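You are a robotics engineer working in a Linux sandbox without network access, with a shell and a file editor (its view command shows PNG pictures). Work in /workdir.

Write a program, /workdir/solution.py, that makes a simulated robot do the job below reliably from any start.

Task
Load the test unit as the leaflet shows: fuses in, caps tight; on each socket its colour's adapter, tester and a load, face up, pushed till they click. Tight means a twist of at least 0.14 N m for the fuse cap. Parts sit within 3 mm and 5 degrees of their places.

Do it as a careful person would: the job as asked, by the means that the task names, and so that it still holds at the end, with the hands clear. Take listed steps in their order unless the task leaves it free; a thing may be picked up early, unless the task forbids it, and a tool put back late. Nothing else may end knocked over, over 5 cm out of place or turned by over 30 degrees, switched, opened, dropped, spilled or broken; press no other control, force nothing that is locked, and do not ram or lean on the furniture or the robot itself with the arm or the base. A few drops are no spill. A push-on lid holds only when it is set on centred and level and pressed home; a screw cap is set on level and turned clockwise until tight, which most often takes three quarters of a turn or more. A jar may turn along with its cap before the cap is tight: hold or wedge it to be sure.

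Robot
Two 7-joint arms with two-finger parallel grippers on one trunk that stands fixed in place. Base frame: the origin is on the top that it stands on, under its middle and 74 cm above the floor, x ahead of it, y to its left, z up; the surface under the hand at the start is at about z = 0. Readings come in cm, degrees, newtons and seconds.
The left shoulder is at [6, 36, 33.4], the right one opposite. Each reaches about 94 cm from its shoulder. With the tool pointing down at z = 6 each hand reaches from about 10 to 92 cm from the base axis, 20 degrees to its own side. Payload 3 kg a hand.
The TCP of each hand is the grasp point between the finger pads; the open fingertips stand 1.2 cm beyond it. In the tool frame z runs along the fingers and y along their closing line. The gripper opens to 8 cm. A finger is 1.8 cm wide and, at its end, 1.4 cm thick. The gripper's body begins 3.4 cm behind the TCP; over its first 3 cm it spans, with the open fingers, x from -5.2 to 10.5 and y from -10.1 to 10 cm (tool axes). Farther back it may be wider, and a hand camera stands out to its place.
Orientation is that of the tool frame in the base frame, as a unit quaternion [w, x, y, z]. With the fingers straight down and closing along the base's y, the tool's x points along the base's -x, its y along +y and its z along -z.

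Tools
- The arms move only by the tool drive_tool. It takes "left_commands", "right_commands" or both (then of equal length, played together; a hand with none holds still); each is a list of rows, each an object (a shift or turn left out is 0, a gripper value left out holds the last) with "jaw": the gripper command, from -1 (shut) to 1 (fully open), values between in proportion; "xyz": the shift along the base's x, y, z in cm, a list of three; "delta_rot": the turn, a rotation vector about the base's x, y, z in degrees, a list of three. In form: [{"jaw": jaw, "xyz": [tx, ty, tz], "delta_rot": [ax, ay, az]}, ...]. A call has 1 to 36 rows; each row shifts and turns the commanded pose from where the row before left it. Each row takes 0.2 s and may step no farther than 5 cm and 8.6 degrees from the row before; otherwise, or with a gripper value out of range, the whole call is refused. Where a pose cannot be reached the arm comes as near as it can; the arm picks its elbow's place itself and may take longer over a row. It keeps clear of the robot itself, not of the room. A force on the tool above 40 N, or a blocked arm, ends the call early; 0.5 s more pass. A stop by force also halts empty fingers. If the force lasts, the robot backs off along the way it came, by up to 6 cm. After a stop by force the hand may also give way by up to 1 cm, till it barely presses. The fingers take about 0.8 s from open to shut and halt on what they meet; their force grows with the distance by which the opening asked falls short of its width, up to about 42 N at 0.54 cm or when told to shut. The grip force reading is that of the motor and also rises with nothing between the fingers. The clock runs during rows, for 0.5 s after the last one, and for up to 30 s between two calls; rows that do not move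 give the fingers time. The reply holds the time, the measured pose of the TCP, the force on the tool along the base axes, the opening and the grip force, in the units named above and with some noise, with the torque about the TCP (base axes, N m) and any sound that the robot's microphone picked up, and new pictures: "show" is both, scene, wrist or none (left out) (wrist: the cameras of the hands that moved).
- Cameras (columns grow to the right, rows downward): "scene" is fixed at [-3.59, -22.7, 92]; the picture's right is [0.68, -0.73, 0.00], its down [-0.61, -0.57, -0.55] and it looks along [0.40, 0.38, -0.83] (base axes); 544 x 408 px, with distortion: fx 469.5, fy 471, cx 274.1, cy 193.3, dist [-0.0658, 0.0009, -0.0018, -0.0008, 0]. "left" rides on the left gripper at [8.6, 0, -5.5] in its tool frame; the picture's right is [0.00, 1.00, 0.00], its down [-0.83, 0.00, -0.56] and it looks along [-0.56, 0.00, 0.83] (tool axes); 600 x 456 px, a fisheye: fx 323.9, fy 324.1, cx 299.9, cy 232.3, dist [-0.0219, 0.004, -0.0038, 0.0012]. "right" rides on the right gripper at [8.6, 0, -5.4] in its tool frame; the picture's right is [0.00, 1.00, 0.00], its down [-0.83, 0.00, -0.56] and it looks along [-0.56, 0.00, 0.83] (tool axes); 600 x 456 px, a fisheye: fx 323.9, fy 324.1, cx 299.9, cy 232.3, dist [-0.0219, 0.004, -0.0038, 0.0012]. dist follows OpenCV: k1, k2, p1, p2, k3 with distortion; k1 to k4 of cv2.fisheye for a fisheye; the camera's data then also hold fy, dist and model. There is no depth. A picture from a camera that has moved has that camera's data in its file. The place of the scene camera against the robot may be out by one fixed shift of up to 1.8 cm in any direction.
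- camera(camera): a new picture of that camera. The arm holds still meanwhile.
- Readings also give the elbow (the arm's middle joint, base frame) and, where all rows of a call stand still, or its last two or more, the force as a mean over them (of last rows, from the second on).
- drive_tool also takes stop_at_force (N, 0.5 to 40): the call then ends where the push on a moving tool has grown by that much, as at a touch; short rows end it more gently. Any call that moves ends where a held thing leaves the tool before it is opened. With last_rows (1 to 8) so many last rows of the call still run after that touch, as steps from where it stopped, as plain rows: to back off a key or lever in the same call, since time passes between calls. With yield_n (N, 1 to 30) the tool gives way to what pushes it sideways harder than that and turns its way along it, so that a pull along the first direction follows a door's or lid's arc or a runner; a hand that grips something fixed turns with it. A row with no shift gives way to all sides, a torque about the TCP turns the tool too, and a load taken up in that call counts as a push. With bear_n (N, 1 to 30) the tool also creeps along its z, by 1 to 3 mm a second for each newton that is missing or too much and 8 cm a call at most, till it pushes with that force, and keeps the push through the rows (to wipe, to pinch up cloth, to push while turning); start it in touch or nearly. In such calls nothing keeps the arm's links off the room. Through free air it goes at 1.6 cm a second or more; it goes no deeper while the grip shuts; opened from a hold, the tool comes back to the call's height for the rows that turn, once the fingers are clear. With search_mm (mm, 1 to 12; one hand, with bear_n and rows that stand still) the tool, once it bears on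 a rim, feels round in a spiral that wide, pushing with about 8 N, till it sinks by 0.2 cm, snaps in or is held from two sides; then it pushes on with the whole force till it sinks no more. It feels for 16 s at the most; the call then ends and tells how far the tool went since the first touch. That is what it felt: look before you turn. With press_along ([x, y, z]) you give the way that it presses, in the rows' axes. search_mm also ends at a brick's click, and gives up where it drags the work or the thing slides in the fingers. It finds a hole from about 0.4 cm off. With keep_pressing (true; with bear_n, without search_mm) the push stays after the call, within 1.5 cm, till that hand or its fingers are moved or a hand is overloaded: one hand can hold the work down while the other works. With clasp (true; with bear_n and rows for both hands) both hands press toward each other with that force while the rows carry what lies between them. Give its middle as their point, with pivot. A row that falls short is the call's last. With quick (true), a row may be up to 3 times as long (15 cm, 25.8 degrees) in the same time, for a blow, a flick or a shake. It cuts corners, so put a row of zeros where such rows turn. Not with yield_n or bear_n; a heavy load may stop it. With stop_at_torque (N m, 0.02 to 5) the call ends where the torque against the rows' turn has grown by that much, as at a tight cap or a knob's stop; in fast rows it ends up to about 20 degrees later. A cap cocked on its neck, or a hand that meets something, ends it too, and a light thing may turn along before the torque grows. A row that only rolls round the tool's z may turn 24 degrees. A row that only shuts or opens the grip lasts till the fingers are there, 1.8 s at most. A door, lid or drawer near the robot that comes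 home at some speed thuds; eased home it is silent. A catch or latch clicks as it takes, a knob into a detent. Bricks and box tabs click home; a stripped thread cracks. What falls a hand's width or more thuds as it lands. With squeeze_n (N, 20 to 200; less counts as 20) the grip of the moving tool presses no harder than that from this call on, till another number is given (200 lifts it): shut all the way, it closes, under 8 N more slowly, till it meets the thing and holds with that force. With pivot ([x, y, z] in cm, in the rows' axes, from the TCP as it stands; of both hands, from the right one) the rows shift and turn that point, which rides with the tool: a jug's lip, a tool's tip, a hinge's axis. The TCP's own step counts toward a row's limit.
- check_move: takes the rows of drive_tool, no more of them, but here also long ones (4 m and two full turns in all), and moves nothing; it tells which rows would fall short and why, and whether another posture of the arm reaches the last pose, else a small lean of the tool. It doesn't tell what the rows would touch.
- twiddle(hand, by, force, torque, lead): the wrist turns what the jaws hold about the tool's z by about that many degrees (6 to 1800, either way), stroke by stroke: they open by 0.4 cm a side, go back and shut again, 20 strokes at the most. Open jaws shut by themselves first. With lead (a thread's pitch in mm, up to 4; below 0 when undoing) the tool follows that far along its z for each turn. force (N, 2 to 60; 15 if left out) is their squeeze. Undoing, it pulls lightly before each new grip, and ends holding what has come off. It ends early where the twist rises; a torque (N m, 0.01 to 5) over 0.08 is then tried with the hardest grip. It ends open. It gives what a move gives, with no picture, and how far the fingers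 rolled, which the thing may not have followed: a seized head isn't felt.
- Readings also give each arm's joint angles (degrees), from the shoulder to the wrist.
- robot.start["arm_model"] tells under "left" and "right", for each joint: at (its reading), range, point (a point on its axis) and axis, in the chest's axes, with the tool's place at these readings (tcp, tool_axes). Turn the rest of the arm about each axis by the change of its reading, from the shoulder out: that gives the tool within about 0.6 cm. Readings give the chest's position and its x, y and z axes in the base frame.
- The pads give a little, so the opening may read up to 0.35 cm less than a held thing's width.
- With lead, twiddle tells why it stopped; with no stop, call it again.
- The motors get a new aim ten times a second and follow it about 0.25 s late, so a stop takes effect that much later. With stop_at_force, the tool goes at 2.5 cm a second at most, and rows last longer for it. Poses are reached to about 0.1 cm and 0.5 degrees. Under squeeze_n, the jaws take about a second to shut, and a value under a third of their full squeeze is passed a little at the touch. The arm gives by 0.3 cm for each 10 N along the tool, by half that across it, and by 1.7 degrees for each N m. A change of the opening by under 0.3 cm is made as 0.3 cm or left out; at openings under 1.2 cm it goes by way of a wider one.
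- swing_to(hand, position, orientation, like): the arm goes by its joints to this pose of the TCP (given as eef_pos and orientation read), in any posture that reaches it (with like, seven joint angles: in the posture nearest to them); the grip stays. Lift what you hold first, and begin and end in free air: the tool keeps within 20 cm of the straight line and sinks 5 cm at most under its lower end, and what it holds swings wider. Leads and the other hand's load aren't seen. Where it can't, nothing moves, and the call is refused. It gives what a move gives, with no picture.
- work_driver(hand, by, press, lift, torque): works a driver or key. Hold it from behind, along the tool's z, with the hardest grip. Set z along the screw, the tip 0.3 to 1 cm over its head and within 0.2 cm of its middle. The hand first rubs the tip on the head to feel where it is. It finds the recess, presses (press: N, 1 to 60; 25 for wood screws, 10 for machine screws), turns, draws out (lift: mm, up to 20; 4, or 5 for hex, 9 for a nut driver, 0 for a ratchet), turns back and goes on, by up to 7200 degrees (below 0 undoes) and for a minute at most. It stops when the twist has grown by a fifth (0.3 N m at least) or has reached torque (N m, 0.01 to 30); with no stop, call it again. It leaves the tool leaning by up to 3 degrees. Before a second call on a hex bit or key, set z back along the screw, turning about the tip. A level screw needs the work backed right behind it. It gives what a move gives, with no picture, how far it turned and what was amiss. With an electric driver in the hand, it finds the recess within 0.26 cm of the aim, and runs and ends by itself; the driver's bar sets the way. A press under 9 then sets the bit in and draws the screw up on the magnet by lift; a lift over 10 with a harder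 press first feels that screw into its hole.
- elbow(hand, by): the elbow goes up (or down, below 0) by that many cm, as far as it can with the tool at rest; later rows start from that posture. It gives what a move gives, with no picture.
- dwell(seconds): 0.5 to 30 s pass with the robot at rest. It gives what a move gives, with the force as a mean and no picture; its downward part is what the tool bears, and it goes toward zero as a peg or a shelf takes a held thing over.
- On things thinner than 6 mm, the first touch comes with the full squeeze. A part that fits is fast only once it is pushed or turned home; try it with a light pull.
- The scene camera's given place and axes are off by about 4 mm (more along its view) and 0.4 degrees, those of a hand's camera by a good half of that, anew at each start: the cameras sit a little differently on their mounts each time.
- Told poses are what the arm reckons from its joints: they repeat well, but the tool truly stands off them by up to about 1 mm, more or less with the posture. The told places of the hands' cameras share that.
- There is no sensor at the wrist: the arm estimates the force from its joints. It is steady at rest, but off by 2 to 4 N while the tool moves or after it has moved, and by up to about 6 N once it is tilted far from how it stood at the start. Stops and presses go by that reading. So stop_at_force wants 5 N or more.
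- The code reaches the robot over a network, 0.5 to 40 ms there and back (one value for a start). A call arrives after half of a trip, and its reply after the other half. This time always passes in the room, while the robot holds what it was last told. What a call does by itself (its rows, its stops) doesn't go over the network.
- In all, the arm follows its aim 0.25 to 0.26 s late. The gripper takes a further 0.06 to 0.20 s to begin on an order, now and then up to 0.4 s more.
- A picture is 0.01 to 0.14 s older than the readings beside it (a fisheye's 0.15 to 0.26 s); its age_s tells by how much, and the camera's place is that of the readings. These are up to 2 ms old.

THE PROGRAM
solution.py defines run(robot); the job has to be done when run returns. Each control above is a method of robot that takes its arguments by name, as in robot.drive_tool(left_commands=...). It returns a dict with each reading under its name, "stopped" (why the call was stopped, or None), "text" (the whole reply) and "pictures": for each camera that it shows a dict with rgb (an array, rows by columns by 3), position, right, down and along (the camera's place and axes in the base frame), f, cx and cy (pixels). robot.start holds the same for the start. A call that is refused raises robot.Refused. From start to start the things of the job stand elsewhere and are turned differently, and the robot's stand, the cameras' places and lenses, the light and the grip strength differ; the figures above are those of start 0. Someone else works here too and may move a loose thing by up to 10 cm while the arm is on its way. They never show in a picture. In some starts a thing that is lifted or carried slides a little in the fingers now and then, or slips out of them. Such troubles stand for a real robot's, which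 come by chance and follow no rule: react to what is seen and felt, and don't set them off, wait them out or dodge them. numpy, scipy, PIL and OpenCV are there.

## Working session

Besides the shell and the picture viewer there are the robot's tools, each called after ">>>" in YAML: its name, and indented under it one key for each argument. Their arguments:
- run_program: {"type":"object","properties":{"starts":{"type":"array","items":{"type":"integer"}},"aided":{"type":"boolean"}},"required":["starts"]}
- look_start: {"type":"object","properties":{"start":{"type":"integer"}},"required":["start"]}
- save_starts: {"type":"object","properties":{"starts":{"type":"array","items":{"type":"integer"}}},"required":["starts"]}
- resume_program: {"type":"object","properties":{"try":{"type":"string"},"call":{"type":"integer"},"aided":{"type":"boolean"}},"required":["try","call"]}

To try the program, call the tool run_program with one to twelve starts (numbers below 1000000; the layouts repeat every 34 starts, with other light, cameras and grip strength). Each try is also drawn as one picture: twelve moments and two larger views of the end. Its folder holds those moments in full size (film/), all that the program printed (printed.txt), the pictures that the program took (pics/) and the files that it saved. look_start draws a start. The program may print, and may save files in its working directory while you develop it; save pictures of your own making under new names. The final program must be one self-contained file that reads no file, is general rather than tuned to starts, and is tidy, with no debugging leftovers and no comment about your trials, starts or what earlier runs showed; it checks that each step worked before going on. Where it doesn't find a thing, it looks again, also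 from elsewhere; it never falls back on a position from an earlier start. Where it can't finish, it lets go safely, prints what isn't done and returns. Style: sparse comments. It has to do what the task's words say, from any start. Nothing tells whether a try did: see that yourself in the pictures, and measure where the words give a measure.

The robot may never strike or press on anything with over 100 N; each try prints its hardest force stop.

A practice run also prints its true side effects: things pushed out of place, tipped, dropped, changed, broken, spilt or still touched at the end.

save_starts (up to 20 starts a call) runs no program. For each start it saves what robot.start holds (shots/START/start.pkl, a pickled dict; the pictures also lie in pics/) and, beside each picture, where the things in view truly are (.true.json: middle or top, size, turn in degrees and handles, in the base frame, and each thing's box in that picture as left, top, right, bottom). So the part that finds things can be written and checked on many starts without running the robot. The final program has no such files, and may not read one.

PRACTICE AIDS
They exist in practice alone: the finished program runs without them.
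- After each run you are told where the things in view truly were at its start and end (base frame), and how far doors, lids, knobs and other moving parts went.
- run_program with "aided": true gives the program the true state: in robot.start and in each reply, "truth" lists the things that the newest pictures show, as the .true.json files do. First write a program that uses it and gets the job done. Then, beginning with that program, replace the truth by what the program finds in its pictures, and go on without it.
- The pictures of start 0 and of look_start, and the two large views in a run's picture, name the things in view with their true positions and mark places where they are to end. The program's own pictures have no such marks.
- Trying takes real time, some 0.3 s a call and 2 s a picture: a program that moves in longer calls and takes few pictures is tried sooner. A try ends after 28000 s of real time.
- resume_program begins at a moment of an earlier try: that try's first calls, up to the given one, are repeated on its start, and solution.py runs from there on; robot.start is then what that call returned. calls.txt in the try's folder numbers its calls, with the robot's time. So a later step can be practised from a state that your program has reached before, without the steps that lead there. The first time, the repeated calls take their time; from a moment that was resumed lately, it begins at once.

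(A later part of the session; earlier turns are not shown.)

```bash
cd /workdir && cat src/a_head.py src/b_view.py src/c_shape.py src/d_parts.py
```

```text
"""Loads the adapter test unit: fuses, caps, adapters, testers and loads, in that order.

Lengths are in cm and angles in degrees. A tool pose is (x, y, z, yaw, pitch, bank). With all angles
0 the fingers point down and close along y; pitch leans the wrist away from the hand's camera, bank to the side.
"""
import collections
import functools
import itertools
import math

import cv2
import numpy as np
from scipy import ndimage
from scipy.spatial.transform import Rotation, Slerp

COLOURS = ("red", "yellow", "green", "blue")
HUES = {"red": (357, 14), "yellow": (48, 13), "green": (135, 35), "blue": (222, 20), "gold": (41, 12)}
DOWN = np.diag([-1.0, 1.0, -1.0])
CAMERA_IN_TOOL = np.array([8.6, 0.0, -5.45])
WRIST = 21.0

# The unit's frame lies on the table, under the middle of the row of socket faces; x points into it.
CHANNEL_Y = (11.25, 3.75, -3.75, -11.25)
PORT_Z = 3.18
HOLDER_X = 4.7
HOLDER_Z = 6.48


class Failed(Exception):
    pass


def turn(axis, degrees):
    c, s = math.cos(math.radians(degrees)), math.sin(math.radians(degrees))
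    return np.array({"x": [[1, 0, 0], [0, c, -s], [0, s, c]], "y": [[c, 0, s], [0, 1, 0], [-s, 0, c]],
                     "z": [[c, -s, 0], [s, c, 0], [0, 0, 1]]}[axis])


def wrap(degrees, period=360):
    return (degrees + period / 2) % period - period / 2


def ramp(value, low, high):
    return np.clip((value - low) / (high - low), 0, 1)


def unit_vector(v):
    return v / (np.linalg.norm(v, axis=-1, keepdims=True) + 1e-12)


def grid(*axes):
    return np.stack(np.meshgrid(*axes, indexing="ij"), -1)


class Frame:
    """A rigid pose; calling it maps local points to the parent's axes."""

    def __init__(self, origin=(0, 0, 0), axes=np.eye(3)):
        self.origin, self.axes = np.array(origin, float), np.array(axes, float)

    @staticmethod
    def flat(x, y, z=0.0, yaw=0.0):
        return Frame((x, y, z), turn("z", yaw))

    @staticmethod
    def tool(pose):
        return Frame(pose[:3], turn("z", pose[3]) @ turn("y", pose[4]) @ turn("x", pose[5]) @ DOWN)

    def __call__(self, points):
        return np.asarray(points) @ self.axes.T + self.origin

    def __matmul__(self, other):
        return Frame(self(other.origin), self.axes @ other.axes)

    def inverse(self):
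        return Frame(-self.origin @ self.axes, self.axes.T)

    def local(self, points):
        return (np.asarray(points) - self.origin) @ self.axes

    def nudged(self, step):
        return self @ Frame(step[:3], Rotation.from_rotvec(step[3:6], degrees=True).as_matrix())

    @property
    def yaw(self):
        return np.degrees(np.arctan2(self.axes[1, 0], self.axes[0, 0]))

    @property
    def tilt(self):
        return np.degrees(np.arccos(np.clip(self.axes[2, 2], -1, 1)))


class View:
    """A picture, white-balanced, with its camera and a mask of the pixels that the hand leaves free."""

    def __init__(self, picture, opening=8.0, mount=Frame()):
        self.told = Frame(picture["position"], np.transpose([picture[k] for k in ("right", "down", "along")]))
        self.camera = self.told @ mount
        self.focal = np.array([picture["f"], picture["fy"]])
        self.centre = np.array([picture["cx"], picture["cy"]])
        self.dist = picture["dist"]
        self.fisheye = picture["model"] == "fisheye"
        rgb = picture["rgb"].astype(np.float32)
        self.free = self.hand_mask(rgb.shape[:2], opening)
        table = self.pixel(grid(np.arange(8, 62), np.arange(-70, 70), [0])[:, :, 0])
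        table = self.sample(rgb, table)[self.sees(table)]
        table = table[(np.ptp(table, axis=1) < 0.3 * table.max(1)) & (table.min(1) > 40)]
        if len(table) > 50:
            rgb *= 140 / np.median(table.mean(1)) / np.median(table / table.mean(1, keepdims=True), 0)
        self.rgb = cv2.GaussianBlur(rgb, (0, 0), 0.6)
        self.maps = {}

    def pixel(self, points, camera=None):
        return self.lens((camera or self.camera).local(points))

    def lens(self, points):
        k, xy, depth = self.dist, points[..., :2], points[..., 2]
        radius = np.sqrt(xy[..., 0] ** 2 + xy[..., 1] ** 2) + 1e-9
        if self.fisheye:
            a = np.arctan2(radius, depth)
            scale = a * (1 + a * a * (k[0] + a * a * (k[1] + a * a * (k[2] + a * a * k[3])))) / radius
        else:
            a = np.minimum(radius / np.maximum(depth, 1e-3), 1.5)
            scale = a * (1 + a * a * (k[0] + a * a * k[1])) / radius
        return xy * scale[..., None] * self.focal + self.centre

    def hand_mask(self, shape, opening):
        """2 where the hand leaves the view free, 1 at the fingers and 0 elsewhere."""
        free = np.full(shape, 2, np.uint8)
        if self.fisheye:
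            camera = Frame(CAMERA_IN_TOOL, turn("y", -34.25) @ turn("z", 90))
            for low, high in hand_boxes(opening)[:4]:
                box = grid(*[np.linspace(a - 0.1, b + 0.1, 7) for a, b in zip(low, high)]).reshape(-1, 3)
                cv2.fillConvexPoly(free, cv2.convexHull(self.pixel(box, camera).astype(np.int32)), 1)
            edge = self.pixel(np.linspace((1.5, -14, -3.3), (1.5, 14, -3.3), 30), camera)
            cv2.fillPoly(free, [np.vstack([edge, [[900, 900], [-300, 900]]]).astype(np.int32)], 0)
            rows, columns = np.indices(shape)
            free[np.hypot(columns - self.centre[0], rows - self.centre[1]) > 335] = 0
        free[[0, 1, -2, -1]] = free[:, [0, 1, -2, -1]] = 0
        return free

    def sees(self, pixels, level=2):
        return self.sample(self.free, pixels) >= level

    def colour(self, name):
        """How much each pixel has the named colour, from 0 to 255."""
        if not self.maps:
            hue, saturation, value = cv2.split(cv2.cvtColor(self.rgb, cv2.COLOR_RGB2HSV))
            saturation *= value / (value + 8)
            maps = {key: ramp(saturation, 0.3, 0.5) * ramp(abs(wrap(hue - middle)), 1.5 * width, width)
                    for key, (middle, width) in HUES.items()}
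            maps["dark"] = ramp(value, 120, 45) * ramp(saturation, 0.5, 0.35)
            grey = cv2.GaussianBlur(self.rgb.mean(2), (0, 0), 1)
            around = np.min([cv2.dilate(grey, cv2.circle(np.zeros((2 * r + 1,) * 2, np.uint8), (r, r), r, 1))
                             for r in (7, 10, 13)], 0)
            maps["glint"] = ramp(grey / (around + 1), 1.0, 1.15) * ramp(saturation, 0.3, 0.2) * ramp(grey, 80, 120)
            around = np.float32(cv2.medianBlur(np.uint8(grey.clip(0, 255)), 27))
            maps["plain"] = ramp(value, 40, 60) * ramp(saturation, 0.35, 0.22)
            maps["speck"] = ramp(abs(grey - around) / (around + 20), 0.03, 0.15) * maps["plain"]
            maps["bare"] = ramp(saturation, 0.2, 0.12) * ramp(abs(value - 130), 60, 45) * (1 - maps["speck"])
            self.maps = {key: np.uint8(255 * image) for key, image in maps.items()}
        return self.maps[name]

    @staticmethod
    def sample(image, pixels):
        if not pixels.size:
            return np.zeros(pixels.shape[:-1] + image.shape[2:], image.dtype)
        flat = np.float32(pixels).reshape(-1, pixels.shape[-2], 2)
        return cv2.remap(image, flat, None, cv2.INTER_LINEAR).reshape(pixels.shape[:-1] + image.shape[2:])


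def hand_boxes(opening):
    """The hand as boxes (low and high corner) in tool axes: fingers, body, block and camera."""
    half, boxes = opening / 2, []
    for side in (-1, 1):
        for inner, outer, back, front, x in ((0, 1.4, -1.0, 1.2, 0.9), (0.8, 2.6, -3.4, -1.0, 1.1)):
            ys = sorted((side * (half + inner), side * (half + outer)))
            boxes.append(((-x, ys[0], back), (x, ys[1], front)))
    return boxes + [((-1.6, -10.1, -5.4), (1.6, 10.1, -3.4)), ((-2.6, -10.1, -10.4), (2.6, 10.1, -5.4)),
                    ((-5.2, -1.5, -9.0), (-2.6, 1.5, -4.8)), ((7.0, -1.5, -8.2), (11.0, 1.5, -4.1)),
                    ((2.6, -1.5, -9.4), (7.0, 1.5, -6.6))]


def plan_view(views, name, points):
    """The mean of a colour map over the views that see the given points; near views count more."""
    total, weights = 0, 1e-3
    for view in views:
        pixels = view.pixel(points)
        weight = np.float32(view.sees(pixels) * (900 / ((points - view.camera.origin) ** 2).sum(-1)) ** 1.5)
        total, weights = total + view.sample(view.colour(name), pixels) * weight, weights + weight
    return total / (255 * weights)


def stamp(boxes, yaw, cell):
    """A kernel that takes the weighted means over boxes (weight, x0, x1, y0, y1), turned by yaw."""
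    n = int(max(np.hypot(max(-x0, x1), max(-y0, y1)) for _, x0, x1, y0, y1 in boxes) / cell) + 1
    x, y = np.moveaxis(grid(*[np.arange(-n, n + 1) * cell] * 2) @ turn("z", yaw)[:2, :2], -1, 0)
    kernel = np.zeros(x.shape, np.float32)
    for weight, x0, x1, y0, y1 in boxes:
        inside = ramp(np.minimum.reduce([x - x0, x1 - x, y - y0, y1 - y]), -cell / 2, cell / 2)
        kernel += weight * inside / inside.sum()
    return kernel


# The colour patch on each socket and the label behind each holder: x from, x to, half width, height.
UNIT_MARKS = ((0.22, 1.66, 2.485, 5.32), (6.56, 7.94, 2.82, 5.82))


def find_unit(views):
    """A score up to 1 and the unit's rough frame, from its eight colour marks."""
    cell, best = 0.4, (0, None)
    xs, ys = np.arange(20, 75, cell), np.arange(-70, 70, cell)
    layers = [[plan_view(views, name, grid(xs, ys, [z])[:, :, 0]) for name in COLOURS] for *_, z in UNIT_MARKS]
    for yaw in range(-30, 31, 3):
        score = 0
        for maps, (x0, x1, half, _) in zip(layers, UNIT_MARKS):
            for layer, y in zip(maps, CHANNEL_Y):
                boxes = [(1, x0, x1, y - half, y + half), (-0.5, x1 + 0.6, x1 + 2.4, y - half, y + half),
                         (-0.5, x0 - 2.4, x0 - 0.6, y - half, y + half)]
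                score = score + ramp(cv2.filter2D(layer, -1, stamp(boxes, yaw, cell)), 0, 1) / 8
        i, j = np.unravel_index(score.argmax(), score.shape)
        if score[i, j] > best[0]:
            best = (score[i, j], Frame.flat(xs[i], ys[j], 0, yaw))
    return best


# What is larger inside an outline than outside, as weights of red, green and blue; "any" has no sign.
SIGNALS = {"red": (1, -0.5, -0.5), "yellow": (0.5, 0.5, -1), "green": (-0.5, 1, -0.5), "blue": (-0.5, -0.5, 1),
           "gold": (0.7, 0.3, -1), "dark": (-0.33, -0.33, -0.33), "any": (0.33, 0.33, 0.33)}


class Shape:
    """Points on a thing's edges. An edge shows when just one of the two faces beside it is turned to the camera."""

    def __init__(self):
        self.samples, self.signless = np.zeros((0, 6, 3)), np.zeros(0, bool)

    def edge(self, a, b, faces, inside, signal, at=None):
        a, b = np.array(a, float), np.array(b, float)
        count = max(1, round(np.linalg.norm(b - a) / 0.3))
        at = np.linspace(0, 1, count + 2)[1:-1] if at is None else at
        rows = [(a + t * (b - a), unit_vector(b - a), *faces, inside, SIGNALS[signal]) for t in at]
        self.samples = np.concatenate([self.samples, rows])
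        self.signless = np.r_[self.signless, [signal == "any"] * len(rows)]
        return self

    def mark(self, low, high, normal, signal, sign=1):
        """A flat rectangle on a face; with sign -1 the signal lies round it."""
        first, second = np.flatnonzero(np.equal(normal, 0))
        corners = np.array([low, low, high, high], float)
        corners[1, first], corners[3, first] = high[first], low[first]
        for a, b in zip(corners, np.roll(corners, -1, 0)):
            middle = (a + b) / 2
            self.edge(a, b, (normal, (0, 0, 0)), middle + sign * (corners.mean(0) - middle), signal)
        return self

    def prism(self, section, axis, low, high, signal, ends=("solid", "solid")):
        """A convex body along an axis. An end is solid, a border to another colour, or left out."""
        along, ring = np.eye(3)[axis], np.insert(section, axis, 0, 1)
        after = np.roll(ring, -1, 0)
        normals = unit_vector(np.cross(after - ring, along))
        normals *= np.sign((normals * ring).sum(1))[:, None]
        middle = along * (low + high) / 2
        for a, b, before, normal in zip(ring, after, np.roll(normals, 1, 0), normals):
            self.edge(a + low * along, a + high * along, (before, normal), middle, signal)
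            for end, place, sign in zip(ends, (low, high), (-1, 1)):
                if end:
                    face, inside = (sign * along, middle) if end == "solid" else ((0, 0, 0), (a + b) / 2 + middle)
                    self.edge(a + place * along, b + place * along, (normal, face), inside, signal)
        return self

    def match(self, view, frame, reach, level):
        """Looks across each edge that should show for the step in the picture that belongs to it."""
        points, tangents, first, second, inside, weights = np.moveaxis(self.samples, 1, 0)
        sight = frame.local((0, 0, 0)) - points
        pixels = view.lens(frame(points))
        shows = (((first * sight).sum(1) > 0) != ((second * sight).sum(1) > 0)) & view.sees(pixels, level)
        points, pixels, weights, signless = points[shows], pixels[shows], weights[shows], self.signless[shows]
        across = unit_vector(view.lens(frame(points + 0.01 * tangents[shows])) - pixels)[:, ::-1] * (1, -1)
        across *= np.where(((view.lens(frame(inside[shows])) - pixels) * across).sum(1) < 0, -1, 1)[:, None]
        offsets = np.arange(-reach - 1.5, reach + 1.6, 0.5)
        line = view.sample(view.rgb, pixels[:, None] + offsets[:, None] * across[:, None])
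        signal, light = (line * weights[:, None]).sum(2), line.mean(2)
        step = signal[:, 4:] - signal[:, :-4]
        step[signless] = abs(step[signless])
        before, peak, after, offsets = step[:, :-2], step[:, 1:-1], step[:, 2:], offsets[3:-3]
        contrast = peak / (light[:, 3:-3] + 25) * ((peak >= before) & (peak > after))
        best = np.arange(len(points)), (np.sqrt(contrast.clip(0)) / (1 + (offsets / reach) ** 2)).argmax(1)
        before, peak, after = before[best], peak[best], after[best]
        offset = offsets[best[1]] + 0.25 * (before - after) / np.minimum(before - 2 * peak + after, -1e-6)
        trust = ramp(contrast[best], 0.015, 0.06)
        return points, across, pixels + (offset * (trust > 0))[:, None] * across, trust


def fit(shape, views, place, spread, reaches=(6, 3, 2), level=2, start=None):
    """Fits a shape's edges to the views. place(step, view) is its frame in the camera's axes.

    Returns the step, which is expected to lie within the spread, and the share of edges that were found.
    """
    step, spread = np.zeros(len(spread)) if start is None else np.array(start, float), np.array(spread, float)
    for reach in reaches:
        found = [shape.match(view, place(step, view), reach, level) for view in views]
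        trust = np.concatenate([match[3] for match in found])
        if len(trust) < 12:
            return step, 0.0

        def misses(step):
            return np.concatenate([((view.lens(place(step, view)(points)) - target) * across).sum(1)
                                   for view, (points, across, target, _) in zip(views, found)])

        miss = misses(step)
        slopes = np.transpose([(misses(step + 1e-3 * d) - miss) * 1e3 for d in np.diag(spread)])
        change = np.zeros(len(step))
        for _ in range(5):
            weighted = slopes.T * trust / (1 + ((miss + slopes @ change) / (0.3 * reach)) ** 2) / 2
            change = -np.linalg.solve(weighted @ slopes + np.eye(len(step)), weighted @ miss + step / spread)
        step = step + change * spread
    return step, float(np.mean(trust * ramp(abs(miss + slopes @ change), 1.6, 0.8)))


def rounded(half_width, half_height, radius):
    angles = np.radians(np.arange(4)[:, None] * 90 + np.linspace(0, 90, 4 if radius else 1)).ravel()
    middles = np.repeat([(1, 1), (-1, 1), (-1, -1), (1, -1)], len(angles) // 4, 0)
    return middles * (half_width - radius, half_height - radius) + radius * np.c_[np.cos(angles), np.sin(angles)]


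def circle(radius):
    angles = np.radians(np.arange(0, 360, 15))
    return radius * np.c_[np.cos(angles), np.sin(angles)]


def unit_shape(channels=range(4)):
    shape = Shape()
    for channel, (x0, x1, half, z) in itertools.product(channels, UNIT_MARKS):
        y = CHANNEL_Y[channel]
        shape.mark((x0, y - half, z), (x1, y + half, z), (0, 0, 1), COLOURS[channel])
    return shape


def pad_shape():
    shape = Shape()
    for side in (-1, 1):
        inner, outer = 4.1 * side, 4.97 * side
        corners = [(-1.07, inner, -0.43), (-1.07, outer, -0.43), (0.9, outer, -0.43), (0.9, outer, 0.98),
                   (0.9, inner, 0.98)]
        for a, b in zip(corners, corners[1:]):
            shape.edge(a, b, ((1, 0, 0), (0, 0, 0)), (0.9, inner, -0.2), "dark", np.linspace(0.2, 0.8, 6))
    return shape


def calibrate(views, unit):
    """The unit's frame, the error of the camera's mount and the support for both.

    The open finger pads tell where the camera sits; the unit, seen from several sides, tells how it is turned.
    """
    def pads(step, view):
        return view.told.nudged(step).inverse() @ view.tool

    def camera(step, view):
        return view.tool.nudged([0, 0, 0, *step[4:]]) @ pads(seat, view).inverse()

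    def marks(step, view):
        return camera(step, view).inverse() @ unit.nudged([*step[:3], 0, 0, step[3]])

    shape, spread = pad_shape(), (0.25, 0.25, 0.35, 0.2, 0.2, 0.2)
    tries = [fit(shape, views[::3], pads, spread, (10, 6, 4), 1, np.r_[offset * (0.4, 0.4, 0.7), 0, 0, 0])
             for offset in grid(*[(-1, 0, 1)] * 3).reshape(-1, 3)]
    seat, sure = fit(shape, views, pads, spread, (4, 3), 1, max(tries, key=lambda found: found[1])[0])
    step, support = fit(unit_shape(), views, marks, (1, 1, 0.03, 2, 0.2, 0.2, 0.03), (14, 8, 4, 3, 2))
    mount = views[0].told.inverse() @ camera(step, views[0])
    return Frame.flat(*unit(step[:3])[:2], 0, unit.yaw + step[3]), mount, min(sure, support)


def fit_flat(shape, views, frame, spread=(0.5, 0.5, 0.1, 10), reaches=(6, 3, 2), level=2):
    """Fits a thing that stands level, by x, y, z and yaw."""
    def moved(step):
        return frame.nudged([*step[:3], 0, 0, step[3]])

    step, support = fit(shape, views, lambda step, view: view.camera.inverse() @ moved(step), spread, reaches, level)
    return moved(step), support


# Plugs lie along x with the origin in the front face; fuses and caps stand along z on their origin.
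# size: the body as low and high corner. nose: the plug's length. grip: the TCP in the part's axes.
Kind = collections.namedtuple("Kind", "size nose grip")
KINDS = {
    "fuse": Kind(((-0.5, -0.5, 0), (0.5, 0.5, 3.8)), 0, (0, 0, 3.4)),
    "cap": Kind(((-1.4, -1.4, 0), (1.4, 1.4, 2.8)), 0, (0, 0, 2.4)),
    "adapter": Kind(((-5.0, -2.2, -1.4), (0, 2.2, 1.4)), 1.6, (-3.3, 0, 0.5)),
    "tester": Kind(((-5.5, -1.2, -0.8), (0, 1.2, 0.8)), 1.2, (-3.5, 0, 0.6)),
    "load": Kind(((-4.0, -1.4, -1.0), (0, 1.4, 1.0)), 1.2, (-2.4, 0, 0.5)),
}


@functools.cache
def part_shape(kind, colour):
    shape, rear = Shape(), (-1, 0, 0)
    if kind == "fuse":
        return shape.prism(circle(0.48), 2, 0, 3.75, "any")
    if kind == "cap":
        return shape.prism(circle(1.41), 2, 0, 2.7, "dark")
    if kind == "adapter":
        section = rounded(2.155, 1.385, 0.42)
        shape.prism(section, 0, -3.73, 0, colour, ("border", "solid"))
        shape.prism(section, 0, -4.93, -3.73, "any", ("solid", None))
        return shape.mark((-4.93, -0.64, -0.16), (-4.93, 0.64, 0.25), rear, "dark")
    if kind == "tester":
        shape.prism(rounded(1.166, 0.765, 0.16), 0, -5.5, 0, colour)
        shape.mark((-4.34, -0.83, 0.765), (-0.96, 0.83, 0.765), (0, 0, 1), colour, -1)
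        return shape.mark((-5.5, -0.63, -0.18), (-5.5, 0.63, 0.23), rear, colour, -1)
    return shape.prism(rounded(1.384, 0.975, 0), 0, -4.07, 0, "gold")


def skin(low, high, spacing):
    points = grid(*[np.linspace(a, b, int((b - a) / spacing) + 2) for a, b in zip(low, high)]).reshape(-1, 3)
    return points[((points == low) | (points == high)).any(1)]


def box_distance(points, frame, low, high, radius=0.0):
    """The signed distance to a box whose upright edges are rounded."""
    x, y, z = (abs(frame.local(points) - np.add(low, high) / 2) - np.subtract(high, low) / 2 + (radius, radius, 0)).T
    side = np.hypot(x.clip(0), y.clip(0)) + np.maximum(x, y).clip(None, 0) - radius
    return np.hypot(side.clip(0), z.clip(0)) + np.maximum(side, z).clip(None, 0)


class Part:
    def __init__(self, kind, colour, frame, score=0.0):
        self.kind, self.colour, self.frame, self.score = kind, colour, frame, score
        self.size, self.nose, self.grip = KINDS[kind]
        self.shape, self.centre = part_shape(kind, colour), np.mean(self.size, 0)

    @property
    def middle(self):
        return self.frame(self.centre)

    @property
    def points(self):
        """Points on its surface, in its own axes."""
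        return skin(self.size[0], np.add(self.size[1], (self.nose, 0, 0)), 0.8)

    def distance(self, points):
        if not self.nose:
            return box_distance(points, self.frame, *self.size, self.size[1][0])
        half = self.size[1][1] / 2
        return np.minimum(box_distance(points, self.frame, *self.size),
                          box_distance(points, self.frame, (0, -half, -0.3), (self.nose, half, 0.3)))

    def settled(self, yaw):
        """Puts the part on the table or on a sheet that lies there; a round one gets the given yaw."""
        x, y, z = self.frame.origin
        floor = -self.size[0][2]
        self.frame = Frame.flat(x, y, np.clip(z, floor, floor + 0.2), self.frame.yaw if self.nose else yaw)
        return self

    def __str__(self):
        return f"{self.colour or ''} {self.kind}".strip()


def block(length, width, gap, weight):
    """A stamp for a filled rectangle with nothing round it."""
    x, y = length / 2, width / 2
    rim = [(-x, x, y + gap, y + gap + 0.7), (-x, x, -y - gap - 0.7, -y - gap),
           (x + gap, x + gap + 0.7, -y, y), (-x - gap - 0.7, -x - gap, -y, y)]
    return [(1, 0.2 - x, x - 0.2, 0.2 - y, y - 0.2)] + [(-weight / 4, *box) for box in rim]


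def blobs(views, kind, colour, xs, ys, cell):
    """Per place on the table, how much it looks like the middle of a part, and at which yaw."""
    def layer(name, *heights):
        return np.min([plan_view(views, name, grid(xs, ys, [z])[:, :, 0]) for z in heights], 0)

    if kind == "fuse":
        image, boxes = layer("speck", 0.5, 1.2, 2.6, 3.4) + layer("glint", 3.8), block(0.9, 0.9, 0.5, 0.9)
    elif kind == "cap":
        image, boxes = layer("dark", 0.6, 2.6), block(2.3, 2.3, 0.35, 0.9)
    elif kind == "adapter":
        image, boxes = layer(colour, 2.9), block(3.7, 4.3, 0.4, 1.6)
    elif kind == "tester":
        image, boxes = layer(colour, 1.6), block(5.7, 2.6, 0.4, 1.2) + [(-0.6, -1.25, 1.25, -0.5, 0.5)]
    else:
        image, boxes = layer("gold", 1.6), block(4.0, 2.8, 0.4, 1.6)
    scores = np.array([cv2.filter2D(image, -1, stamp(boxes, yaw, cell))
                       for yaw in range(0, 180 if KINDS[kind].nose else 1, 10)])
    return scores.max(0), 10 * scores.argmax(0)


def shows_plug(views, frame):
    """How well the tip of a USB plug shows in front of a part."""
    tip, corners = Shape(), [(0.5, -0.6, 0.22), (1.2, -0.6, 0.22), (1.2, 0.6, 0.22), (0.5, 0.6, 0.22)]
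    for a, b in zip(corners, corners[1:]):
        tip.edge(a, b, ((0, 0, 1), (0, 0, 0)), (0.8, 0, 0.22), "any", (0.2, 0.4, 0.6, 0.8))
    return fit_flat(tip, views, frame, (0.1, 0.05, 0.05, 1), (2, 2))[1]


def shows_glass(views, frame):
    """How much a rod looks like a fuse: pale, warmer in tone than what lies beside it, and standing free."""
    marks = []
    for view in views:
        side = unit_vector(np.cross(view.camera.origin - frame.origin, frame.axes[:, 2]))
        axis = frame(np.outer(np.linspace(0.5, 3.5, 7), (0, 0, 1)))
        pixels = view.pixel(axis[:, None] + np.outer((-1.1, -0.85, -0.2, 0.2, 0.85, 1.1), side))
        left, rod, right = view.sample(view.rgb, pixels).reshape(7, 3, 2, 3).mean(2).transpose(1, 0, 2)
        warmth = [(strip[:, 0] - strip[:, 2]) / (strip.mean(1) + 20) for strip in (left, rod, right)]
        warm = ramp(warmth[1] - np.maximum(warmth[0], warmth[2]), 0, 0.04)
        alone = ramp(abs(left - right).mean(1) / (rod.mean(1) + 20), 0.25, 0.05)
        pale = view.sample(view.colour("plain"), pixels)[:, 2:4].mean(1) / 255
        marks += list(((warm + alone) / 2 + (pale - 1))[view.sees(pixels).all(1)])
    return np.mean(marks or [0])


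def find_parts(views, kind, colour, low, high):
    """The parts of a kind between two corners of the table, likeliest first."""
    cell, (size, nose, *_) = 0.25, KINDS[kind]
    xs, ys = (np.arange(a, b, cell) for a, b in zip(low, high))
    strength, yaws = blobs(views, kind, colour, xs, ys, cell)
    peaks = np.argwhere((strength == ndimage.maximum_filter(strength, 7)) & (strength > 0.08))
    peaks = sorted(peaks, key=lambda peak: -strength[tuple(peak)])[:{"fuse": 80, "cap": 24, "load": 8}.get(kind, 3)]
    found = []
    for i, j in peaks:
        place = np.array([xs[i], ys[j], -size[0][2]])
        near = [view for view in views if view.sees(view.pixel(place[None]))[0]]
        near = sorted(near, key=lambda view: np.linalg.norm(view.camera.origin - place))[:5]
        tries = []
        for flip in range(0, 360, {"adapter": 90, "tester": 180, "load": 180}.get(kind, 360)) if near else ():
            front = 1.85 if kind == "adapter" else -np.mean(size, 0)[0]
            frame = Frame.flat(*place, yaws[i, j] + flip) @ Frame((front, 0, 0))
            frame, score = fit_flat(part_shape(kind, colour), near, frame, (0.5, 0.5, 0.1, 8),
                                    (14, 9, 5, 3, 2) if kind == "cap" else (7, 4, 3, 2))
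            if kind == "fuse":
                score = 0.6 * score + 0.4 * shows_glass(near, frame) + 0.1 * plan_view(near, "glint", frame([[0, 0, 3.8]]))[0]
            plug = shows_plug(near, frame) if kind in ("tester", "load") else 0
            tries.append((score + plug, Part(kind, colour, frame, score * ramp(strength[i, j], -0.1, 0.2))))
        found += [max(tries, key=lambda one: one[0])[1]] if tries else []
    parts = []
    for part in sorted(found, key=lambda part: -part.score):
        if all(np.linalg.norm(part.middle - other.middle) > 1.8 * size[1][1] for other in parts):
            parts.append(part)
    return parts
```

```bash
cd /workdir && cat src/e_room.py src/m_arm.py src/n_plan.py
```

```text
def height_map(views, xs, ys):
    """How high things stand on the table: at a thing's own height, its edges fall together in all views."""
    def sights(z):
        points = np.float32(grid(xs, ys, [z])[:, :, 0])
        for view in views:
            pixels, near = view.pixel(points), 1100 / ((points - view.camera.origin) ** 2).sum(-1)
            yield pixels, np.float32(cv2.erode(np.uint8(view.sees(pixels)), np.ones((3, 3))) * np.minimum(1, near ** 2))

    levels, layers = np.arange(0, 13, 0.6), []
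    best = [np.zeros(view.free.shape, np.float32) for view in views]
    for z in levels:
        seen, total, alone = list(sights(z)), 0, 0
        for view, (pixels, weight) in zip(views, seen):
            image = np.log(cv2.GaussianBlur(view.sample(view.rgb, pixels), (0, 0), 0.7) + 25)
            slope = np.dstack([cv2.Sobel(image, -1, 1, 0), cv2.Sobel(image, -1, 0, 1)])
            slope *= (weight / np.sqrt((slope ** 2).sum(2) + 1))[..., None]
            total, alone = total + slope, alone + (slope ** 2).sum(2)
        pairs = sum(weight for _, weight in seen) ** 2 - sum(weight ** 2 for _, weight in seen)
        layers.append(cv2.GaussianBlur(((total ** 2).sum(2) - alone) / (pairs + 0.3), (0, 0), 1))
        for image, (pixels, weight) in zip(best, seen):
            some = (weight > 0) & (layers[-1] > 0.1)
            np.maximum.at(image, tuple(np.int32(pixels[some] + 0.5).T[::-1]), layers[-1][some])
    best, height = [cv2.dilate(image, np.ones((3, 3))) for image in best], np.zeros(layers[0].shape)
    for z, layer in zip(levels, layers):
        seen = list(sights(z))
        rival = sum(weight * View.sample(image, pixels) for image, (pixels, weight) in zip(best, seen))
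        height[layer > np.maximum(0.35, 0.9 * rival / (sum(weight for _, weight in seen) + 1e-3))] = z
    return height


@functools.cache
def hand_points(opening):
    finger = skin((-0.9, 0, -3.4), (0.9, 1.4, 1.2), 0.4)
    finger[:, 1] += opening / 2 + 0.58 * (-0.6 - finger[:, 2]).clip(0)
    body = [skin(low, high, 0.8 if high[2] > -5 else 1.7) for low, high in hand_boxes(opening)[4:]]
    wrist = [np.insert(circle(4.8), 2, z, 1) for z in np.arange(-26, -10, 2)]
    return np.vstack([finger, finger * (1, -1, 1), *body, *wrist])


def risk(gaps):
    return np.sum(12 * np.exp(-gaps.clip(0) / 0.12) + 2 * np.exp(-gaps / 0.5) + 0.3 * np.exp(-gaps / 2))


class Room:
    """What the hand has to keep clear of: the parts, and a distance field of all that stays where it is."""
    CELL = np.array([0.35, 0.35, 0.7])

    def __init__(self, unit, arms):
        self.unit, self.loose, self.fitted = unit, [], {}
        self.low = unit.origin + (-48, -54, 0)
        self.xs, self.ys, self.zs = map(np.arange, self.low, unit.origin + (26, 54, 37), self.CELL)
        self.table = grid(self.xs, self.ys, [0]).reshape(-1, 3)
        slope = unit @ Frame((6.5, 0, 0), turn("y", 31))
        boxes = [(unit, (0, -13.95, 0), (2, 13.95, 5.35)), (unit, (2, -15.5, 0), (8.4, 15.5, 5.85)),  # the unit
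                 (unit, (9, -22.3, 0), (30, 22.3, 5.8)), (slope, (0, -21.7, 6.5), (30, 21.7, 37)),  # its leaflet
                 (slope, (0.9, -90, 0), (30, -38.7, 37)), (slope, (0.5, 43.7, 0), (30, 90, 37)),  # the stands beside it
                 (Frame(), (-6.5, -6.5, 0), (6.5, 6.5, 4), 6.5), (Frame(), (-4, -4, 0), (4, 4, 90), 4)]  # the post
        boxes += [(Frame.flat(*arm.shoulder[:2]), (-7.3, -7.3, 0), (7.3, 7.3, 40), 7.3) for arm in arms]
        self.fixed = np.array([np.float32(np.min([box_distance(self.table + (0, 0, z), *box) for box in boxes], 0))
                               for z in self.zs]).T.reshape(len(self.xs), len(self.ys), -1)
        self.field, self.bare = self.fixed.copy(), None

    @property
    def parts(self):
        return self.loose + list(self.fitted.values())

    def map_clutter(self, views):
        """Maps what stands on the table besides the known things, and how far the table is bare."""
        height = height_map(views, self.xs, self.ys)
        bare = plan_view(views, "bare", self.table.reshape(*height.shape, 3)) > 0.6
        known = self.fixed[:, :, 3] < 2.5
        for part in self.parts:
            known |= part.distance(self.table + (0, 0, part.middle[2])).reshape(bare.shape) < 1.2
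        self.bare = ndimage.distance_transform_edt(ndimage.binary_closing(bare | known, iterations=2), self.CELL[0])
        height[bare | known | (height < 1)] = 0
        for top, least in ((8, 150), (3.3, 40)):  # small, tall patches are mismatches
            patches = ndimage.label(height > top)[0]
            height[(patches > 0) & (np.bincount(patches.ravel())[patches] < least)] = 0
        height = ndimage.rank_filter(height, -5, 3)
        self.field[:] = self.fixed
        for top in np.unique(height)[1:]:
            beside = ndimage.distance_transform_edt(height < top, self.CELL[0]) - 0.5 - ramp(top, 3.3, 5)
            for level, z in enumerate(self.zs):
                distance = np.hypot(beside.clip(0), z - top - 0.2) if z > top + 0.2 else beside
                self.field[:, :, level] = np.minimum(self.field[:, :, level], distance)

    def has_place_for(self, part):
        """Whether a part that seems to be there would stand free of the unit and the other parts."""
        middle = part.middle[None]
        clear = ndimage.map_coordinates(self.fixed, self.cells(middle), order=1, mode="nearest")[0] > -1.5 * (not part.nose)
        return clear and all(other.distance(middle * (1, 1, 0) + (0, 0, other.middle[2]))[0] > 0.3 for other in self.parts)

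    def cells(self, points):
        return ((points - self.low) / self.CELL).T

    def clearance(self, points):
        return ndimage.map_coordinates(self.field, self.cells(points), order=1, mode="nearest")

    def is_clear(self, pose):
        return self.clearance(Frame.tool(pose)(hand_points(8.0))).min() > 1

    def gaps(self, points, parts):
        """The least distance of the points to the things that stay, and to each part that is near."""
        gaps, points = [self.clearance(points).min() - 0.1], points[points[:, 2] < 11]
        for part in parts if len(points) else ():
            near = abs(points - part.middle).max(1) < 6
            if near.any():
                gaps.append(part.distance(points[near]).min())
        return np.array(gaps)


class Arm:
    """One arm. Rows are steps from the commanded pose, so that pose is kept here as `aim`."""

    def __init__(self, robot, side):
        self.robot, self.side, self.reply = robot, side, robot.start
        model = robot.start["arm_model"][side]
        self.shoulder = np.add(model["point"][0], robot.start["chest position"])
        low, high = model["range"][6]
        self.sense = np.sign(model["axis"][0][2])
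        self.mid_roll, self.half_roll = -self.sense * (low + high) / 2, (high - low) / 2
        self.aim, self.mount, self.clicks = self.frame, Frame(), 0

    def read(self, name):
        return self.reply[f"{self.side}_{name}"]

    @property
    def frame(self):
        w, x, y, z = self.read("orientation")
        return Frame(self.read("eef_pos"), Rotation.from_quat([x, y, z, w]).as_matrix())

    @property
    def pose(self):
        return np.r_[self.aim.origin, Rotation.from_matrix(self.aim.axes @ DOWN).as_euler("ZYX", degrees=True)]

    def look(self):
        picture = self.robot.camera(camera=self.side)["pictures"][self.side]
        view = View(picture, self.read("grip_width"), self.mount)
        view.tool = self.frame
        return view

    def polar(self, pose):
        """The pose with the wrist's radius and bearing from the shoulder for x and y, and the wrist's roll for yaw."""
        x, y, _ = Frame.tool(pose)((0, 0, -WRIST)) - self.shoulder
        bearing = math.degrees(math.atan2(y, x))
        return math.hypot(x, y), bearing, pose[2], wrap(pose[3] - bearing - self.mid_roll) + self.mid_roll, *pose[4:]

    def reaches(self, pose):
        """A quick estimate, from how far the forearm's end is from the shoulder."""
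        tool = Frame.tool(pose)
        span = tool((0, 0, -WRIST)) - self.shoulder
        along, roll = span @ tool.axes[:, 2], pose[3] - math.degrees(math.atan2(span[1], span[0]))
        distance = math.hypot(along, math.sqrt(max(0, span @ span - along ** 2)) - 8.8)
        return 21.3 < distance < 70 and abs(wrap(roll - self.mid_roll)) < self.half_roll - 10

    def foot_gap(self, pose):
        """How much farther the camera and the fingers are from the arm's own foot than they have to be."""
        points = Frame.tool(pose)([CAMERA_IN_TOOL, (0, 4.3, 0), (0, -4.3, 0)])
        least = np.r_[11.3, 11.9 - 1.6 * (3.2 - points[1:, 2]).clip(0)]
        foot = self.shoulder[:2] + (0.4, -0.7 * np.sign(self.shoulder[1]))
        return (np.linalg.norm(points[:, :2] - foot, axis=1) - least).min()

    def arc(self, start, goal):
        """Poses that take the wrist round the shoulder, which keeps it out of the arm's dead zone."""
        poses = []
        for radius, bearing, z, roll, *lean in np.linspace(self.polar(start), self.polar(goal), 25)[1:]:
            wrist = Frame.tool((*self.shoulder + radius * turn("z", bearing)[:, 0], bearing + roll, *lean))
            poses.append(np.array([*wrist((0, 0, WRIST))[:2], z, bearing + roll, *lean]))
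        return poses

    def rows(self, poses, step=4.8, spin=8.4):
        """Evenly filled rows along the polyline through the poses."""
        frames = [self.aim] + [Frame.tool(pose) for pose in poses]
        places = np.array([f.origin for f in frames])
        turns = Rotation.from_matrix([f.axes for f in frames])
        cost = np.maximum(np.linalg.norm(np.diff(places, axis=0), axis=1) / step,
                          np.degrees((turns[1:] * turns[:-1].inv()).magnitude()) / spin)
        clock = np.r_[0, np.cumsum(np.where(cost > 1.2, np.ceil(cost), cost + 1e-6))]
        ticks = np.linspace(0, clock[-1], int(np.ceil(clock[-1] - 1e-3)) + 1 + (clock[-1] <= 1e-3))
        places = np.transpose([np.interp(ticks, clock, c) for c in places.T])
        turns = Slerp(clock, turns)(ticks)
        steps = zip(np.diff(places, axis=0), (turns[1:] * turns[:-1].inv()).as_rotvec(degrees=True))
        return [{"xyz": shift.tolist(), "delta_rot": angles.tolist()} for shift, angles in steps]

    def can_follow(self, poses):
        rows = self.rows(poses, 15, 25)
        reply = self.robot.check_move(**{f"{self.side}_commands": rows[:36]})
        return "every row is in reach" in reply["text"]

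    def send(self, rows, **options):
        """Plays the rows and returns why they ended early, or None."""
        for first in range(0, len(rows), 36):
            start, chunk = self.aim, rows[first:first + 36]
            self.reply = self.robot.drive_tool(**{f"{self.side}_commands": chunk}, **options)
            self.clicks += "snap" in str(self.reply.get("heard"))
            for row in chunk:
                spin = Rotation.from_rotvec(row.get("delta_rot", (0, 0, 0)), degrees=True).as_matrix()
                self.aim = Frame(self.aim.origin + row.get("xyz", 0), spin @ self.aim.axes)
            stopped = self.reply["stopped"] or ("out of reach" if "out of reach" in self.reply["text"] else None)
            if stopped and "stop_at_force" in options and "now the measured" not in stopped:
                way = unit_vector(self.aim.origin - start.origin)
                self.aim = Frame(start.origin + way * ((self.frame.origin - start.origin) @ way), start.axes)
            elif stopped or "bear_n" in options:
                self.aim = self.frame
            if stopped:
                return stopped
        return None

    def move(self, *poses, step=4.8, spin=8.4, opening=None, rest=0, **options):
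        if spin > 8.4 and np.linalg.norm(self.aim.axes[:, 2] - Frame.tool(poses[-1]).axes[:, 2]) > 1e-4:
            spin = 8.4  # only a pure roll may be faster
        rows = self.rows(poses, step, spin) + [{}] * rest
        if opening is not None:
            rows[0]["jaw"] = opening / 4 - 1
        stopped = self.send(rows, **options)
        if rest and not stopped:  # at rest in free air, the reading shows how far the aim has drifted
            drift = self.aim.inverse() @ self.frame
            self.aim = self.aim.nudged(0.7 * np.r_[drift.origin, Rotation.from_matrix(drift.axes).as_rotvec(True)])
        return stopped

    def unwind(self):
        """Rows let the joints twist against each other; this brings them back to the plain posture."""
        joints = self.read("joint angles")
        if abs(joints[2]) < 28:
            return None
        _, bearing, _, roll, pitch, _ = self.polar(self.pose)
        x, y, z, w = Rotation.from_matrix(self.aim.axes).as_quat().tolist()
        wrist = (0, joints[5], -self.sense * roll) if abs(pitch) < 30 else joints[4:]
        like = np.array([self.sense * bearing, joints[1], 0, joints[3], *wrist])
        try:
            self.reply = self.robot.swing_to(hand=self.side, position=self.aim.origin.tolist(),
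                                             orientation=[w, x, y, z], like=like.tolist())
        except self.robot.Refused:
            return None
        if self.reply["stopped"]:
            self.aim = self.frame
        return self.reply["stopped"]

    def stand_by(self, bearing=None, pitch=0):
        """Draws the hand up and in; with a bearing, it then swings that far out to its own side."""
        radius, now, *_ = self.polar(self.pose)
        way = [np.r_[self.shoulder[:2] + min(radius, 42) * turn("z", now)[:2, 0], 35, 0, 0, 0]]
        if bearing is not None:
            place = self.shoulder[:2] + 36 * turn("z", bearing * np.sign(self.shoulder[1]))[:2, 0]
            way += self.arc(way[0], np.r_[place, 38, 0, pitch, 0])
        self.move(*way, rest=1)


# hold: the tool's pose in the part's axes. direct: whether the part can be fitted when it is held so.
Grip = collections.namedtuple("Grip", "cost hold opening direct")
CARRY = 13.0
LOOK_HEIGHT = 3.6
RELAY_COST = 5.0


def tool_at(frame, hold):
    return np.r_[frame(hold[:3]), frame.yaw + hold[3], hold[4:]]


def raised(pose, by):
    return pose + (0, 0, by, 0, 0, 0)


def above(pose, by):
    """A pose on the way down to this one. A hand that leans far comes in along its fingers."""
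    axis = Frame.tool(pose).axes[:, 2] if pose[4] > 40 else np.array([0, 0, -1])
    return pose + np.r_[axis * by / axis[2], 0, 0, 0]


def hover(pose):
    """The pose at carrying height from which the hand comes down; it leans back with the tool."""
    low, axis = above(pose, LOOK_HEIGHT), Frame.tool(pose).axes[:, 2]
    return low + np.r_[axis * max(0, CARRY - low[2]) / axis[2], 0, 0, 0]


def descent(pose):
    return [hover(pose), above(pose, LOOK_HEIGHT), pose]


@functools.cache
def hand_depth(opening, pitch, bank):
    return -Frame.tool((0, 0, 0, 0, pitch, bank))(hand_points(opening))[:, 2].min()


@functools.cache
def grip_options(kind):
    """The ways to take a part that stands on the table, simplest first. Plugs may be taken askew or end to end."""
    (low, high), nose, (x, _, z) = KINDS[kind]
    middle, length = (low[0] + nose) / 2, nose - low[0]
    if nose:
        turns = [(x + shift, yaw, high[1] + abs(wrap(yaw, 180)) / 45, 0.7 * abs(shift) + abs(wrap(yaw, 180)) / 20)
                 for yaw in (0, -20, 20, 160, 180, 200) for shift in (0, -0.8, 0.7, 1.4)]
        turns += [(middle, yaw + skew, length / 2 + abs(skew) / 50, 1.5 + abs(skew) / 15)
                  for yaw in (-90, 90) for skew in (0, -15, 15)]
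    else:
        turns = [(shift, yaw, high[1], abs(yaw) / 300 + 2 * abs(shift))
                 for yaw in range(-180, 180, 15) for shift in (0, -0.5, 0.5)]
    stances = [(lift, 0, gap, 0) for lift in (0, 0.5, 1.0) for gap in (0.75, 0.4)]
    if nose:
        stances += [(lift, 0, *fingers) for lift in (0, 0.5) for fingers in ((0.5, 0.3), (0.5, -0.3), (0.2, 0))]
    stances += [(-1.2, 0, 0.6, 0)] if kind == "fuse" else [(0, bank, 0.7, 0) for bank in (-15, 15)]
    options = []
    for (x, yaw, half, cost), pitch, (lift, bank, gap, side) in itertools.product(
            turns, (0, 8, 15, 25, 35, 45, 55, 60, 65, -15), stances):
        opening = min(8, round(2 * (half + gap), 1))
        height = max(z + lift, low[2] + 0.2 + hand_depth(opening, pitch, bank))
        place = (x, side) if nose else x * turn("z", yaw)[:2, 0]
        if height < high[2] + 0.65:
            cost += abs(pitch) / (40 if pitch > 0 else 15) + abs(bank) / 10 + 1.5 * abs(lift) + abs(side)
            direct = not bank and lift >= 0 and not (nose and yaw)
            options.append(Grip(cost, np.array([*place, height, yaw, pitch, bank], float), opening, direct))
    return sorted(options, key=lambda grip: grip.cost)


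class Planner:
    """Chooses grips, places to put things down and ways for one arm."""

    def __init__(self, arm, room):
        self.arm, self.room, self.avoid = arm, room, []

    def reaches(self, pose):
        way = descent(pose) + [raised(hover(pose), 7)]
        return all(self.arm.reaches(one) and self.arm.foot_gap(one) > -0.3 for one in way)

    def home(self, kind, channel):
        """The frame of a part that is fitted; a cap's before it is screwed down."""
        x, z = {"fuse": (HOLDER_X, 4.2), "cap": (HOLDER_X, 6.3), "adapter": (0, PORT_Z), "tester": (-5.0, PORT_Z),
                "load": (-10.55, PORT_Z)}[kind]
        return self.room.unit @ Frame((x, CHANNEL_Y[channel], z))

    def fits(self, part, grip, home):
        """Whether the part can be brought home in this grip."""
        x, _, z, _, pitch, _ = grip.hold * (bool(part.nose), 1, 1, 1, 1, 1)
        if abs(pitch) > 35 or z > part.grip[2] + 0.55:
            return False
        pose, back = (tool_at(home @ Frame((-by, 0, 0)), (x, 0, z, 0, pitch, 0)) for by in (0, part.nose + 0.7))
        if not all(self.arm.reaches(one) for one in (pose, back, raised(back, 9))):
            return False
        points = Frame.tool(pose)(hand_points(grip.opening))
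        others = [other for other in self.room.fitted.values() if part.nose or other.kind == "cap"]
        return self.room.gaps(points[points[:, 2] > pose[2] + 0.5], others).min() > 0.4

    def grip(self, part, home, limit=np.inf):
        """The cheapest grip, or None. It costs more if the part has to be put down and taken anew."""
        best, fits = None, {}
        near = [other for other in self.room.parts if np.linalg.norm(other.middle - part.middle) < 18]
        for grip in grip_options(part.kind):
            if grip.cost >= limit:
                break
            key = grip.hold[0] * part.nose, grip.hold[2], grip.hold[4]
            if grip.direct and key not in fits:
                fits[key] = home is None or self.fits(part, grip, home)
            pose, direct = tool_at(part.frame, grip.hold), grip.direct and fits[key]
            cost = grip.cost + RELAY_COST * (home is not None and not direct)
            if cost >= limit or not self.arm.reaches(pose):
                continue
            cost += self.risk(pose, grip.opening, near, limit - cost)
            if cost < limit and self.reaches(pose):
                best, limit = grip._replace(cost=cost, direct=direct), cost
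        return best

    def risk(self, pose, opening, parts, limit=np.inf):
        points = hand_points(opening)
        cost = sum(8 for bad in self.avoid if (abs(wrap(pose - bad)) < (0.8, 0.8, 0.3, 12, 4, 7)).all())
        cost += 3 * max(0, 1 - self.arm.foot_gap(pose)) ** 2
        rough = cost + risk(self.room.gaps(Frame.tool(pose)(points[::7]), [])) if cost < limit else cost
        if rough >= limit:
            return rough
        gaps = self.room.gaps(Frame.tool(pose)(points), parts)
        gaps[0] = min(gaps[0], self.room.clearance(Frame.tool(hover(pose))(points[::3])).min() - 0.1)
        return cost + risk(gaps)

    def blockers(self, part, home):
        """The loose parts that would be in the way, or shut in, once this one is fitted."""
        if not part.nose:
            return []
        half = part.size[1][1] + 3.2
        lane = home(grid(np.linspace(part.size[0][0] - 4, 0, 12), np.linspace(-half, half, 12), [1 - PORT_Z]))
        return [other for other in self.room.loose
                if other is not part and other.distance(lane.reshape(-1, 3)).min() < 0]

    def spot(self, part, hold, opening, home):
        """A bare place to put the held part, from where it can be taken well; with no home, one off the lanes."""
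        room = self.room
        local = grid(np.arange(-32, 3, 1.5), np.arange(-33, 34, 1.5), [1.2]).reshape(-1, 3)
        places = room.unit(local)
        space = np.min([room.clearance(places)] + [other.distance(places) for other in room.parts], 0)
        space = np.minimum(space, 2 * ndimage.map_coordinates(room.bare, room.cells(places)[:2], order=1) - 2)
        costs = 20 * np.exp(-space / 2.5) + np.linalg.norm(local[:, :2] - (-12, 0), axis=1) / 8
        costs += 0.2 * (32 - np.linalg.norm(places[:, :2] - self.arm.shoulder[:2], axis=1)).clip(0)
        in_lanes = (local[:, 0] > -22.5) & (abs(local[:, 1]) < 19.5)
        allowed = (space > (4 if part.nose else 2.5)) & ~(in_lanes & (home is None))
        best, limit = None, 25
        for rank, index in enumerate(sorted(np.flatnonzero(allowed), key=lambda index: costs[index])):
            if limit < costs[index] + 2 + rank / 4:
                break
            for yaw in (0, -30, 30, -60, 60, -90, 90):
                frame = Frame.flat(*places[index, :2], -part.size[0][2], room.unit.yaw + yaw)
                frame = frame @ Frame((-part.centre[0], 0, 0))
                pose, cost = tool_at(frame, hold), costs[index] + abs(yaw) / 30
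                if cost + 1 < limit and self.reaches(pose):
                    cost += self.risk(pose, opening, room.parts, limit - cost)
                    again = self.grip(Part(part.kind, part.colour, frame), home, min(limit - cost, RELAY_COST))
                    if again:
                        best, limit = frame, cost + again.cost
        return best

    def route(self, goal, points):
        """The lowest way to a pose over the table on which these points of the hand keep clear."""
        ways = []
        for height in (CARRY, 20, 28, 37):
            ends = [raised(pose, max(0, height - pose[2])) for pose in (self.arm.pose, goal)]
            way = [ends[0], *self.arm.arc(*ends)]
            gaps = [self.room.clearance(Frame.tool(pose)(points)).min() for pose in way]
            ways.append((min(gaps), way + [goal]))
            if min(gaps) > min(2.0, gaps[0] - 0.2, gaps[-1] - 0.2):
                return way + [goal]
        return max(ways, key=lambda way: way[0])[1]
```

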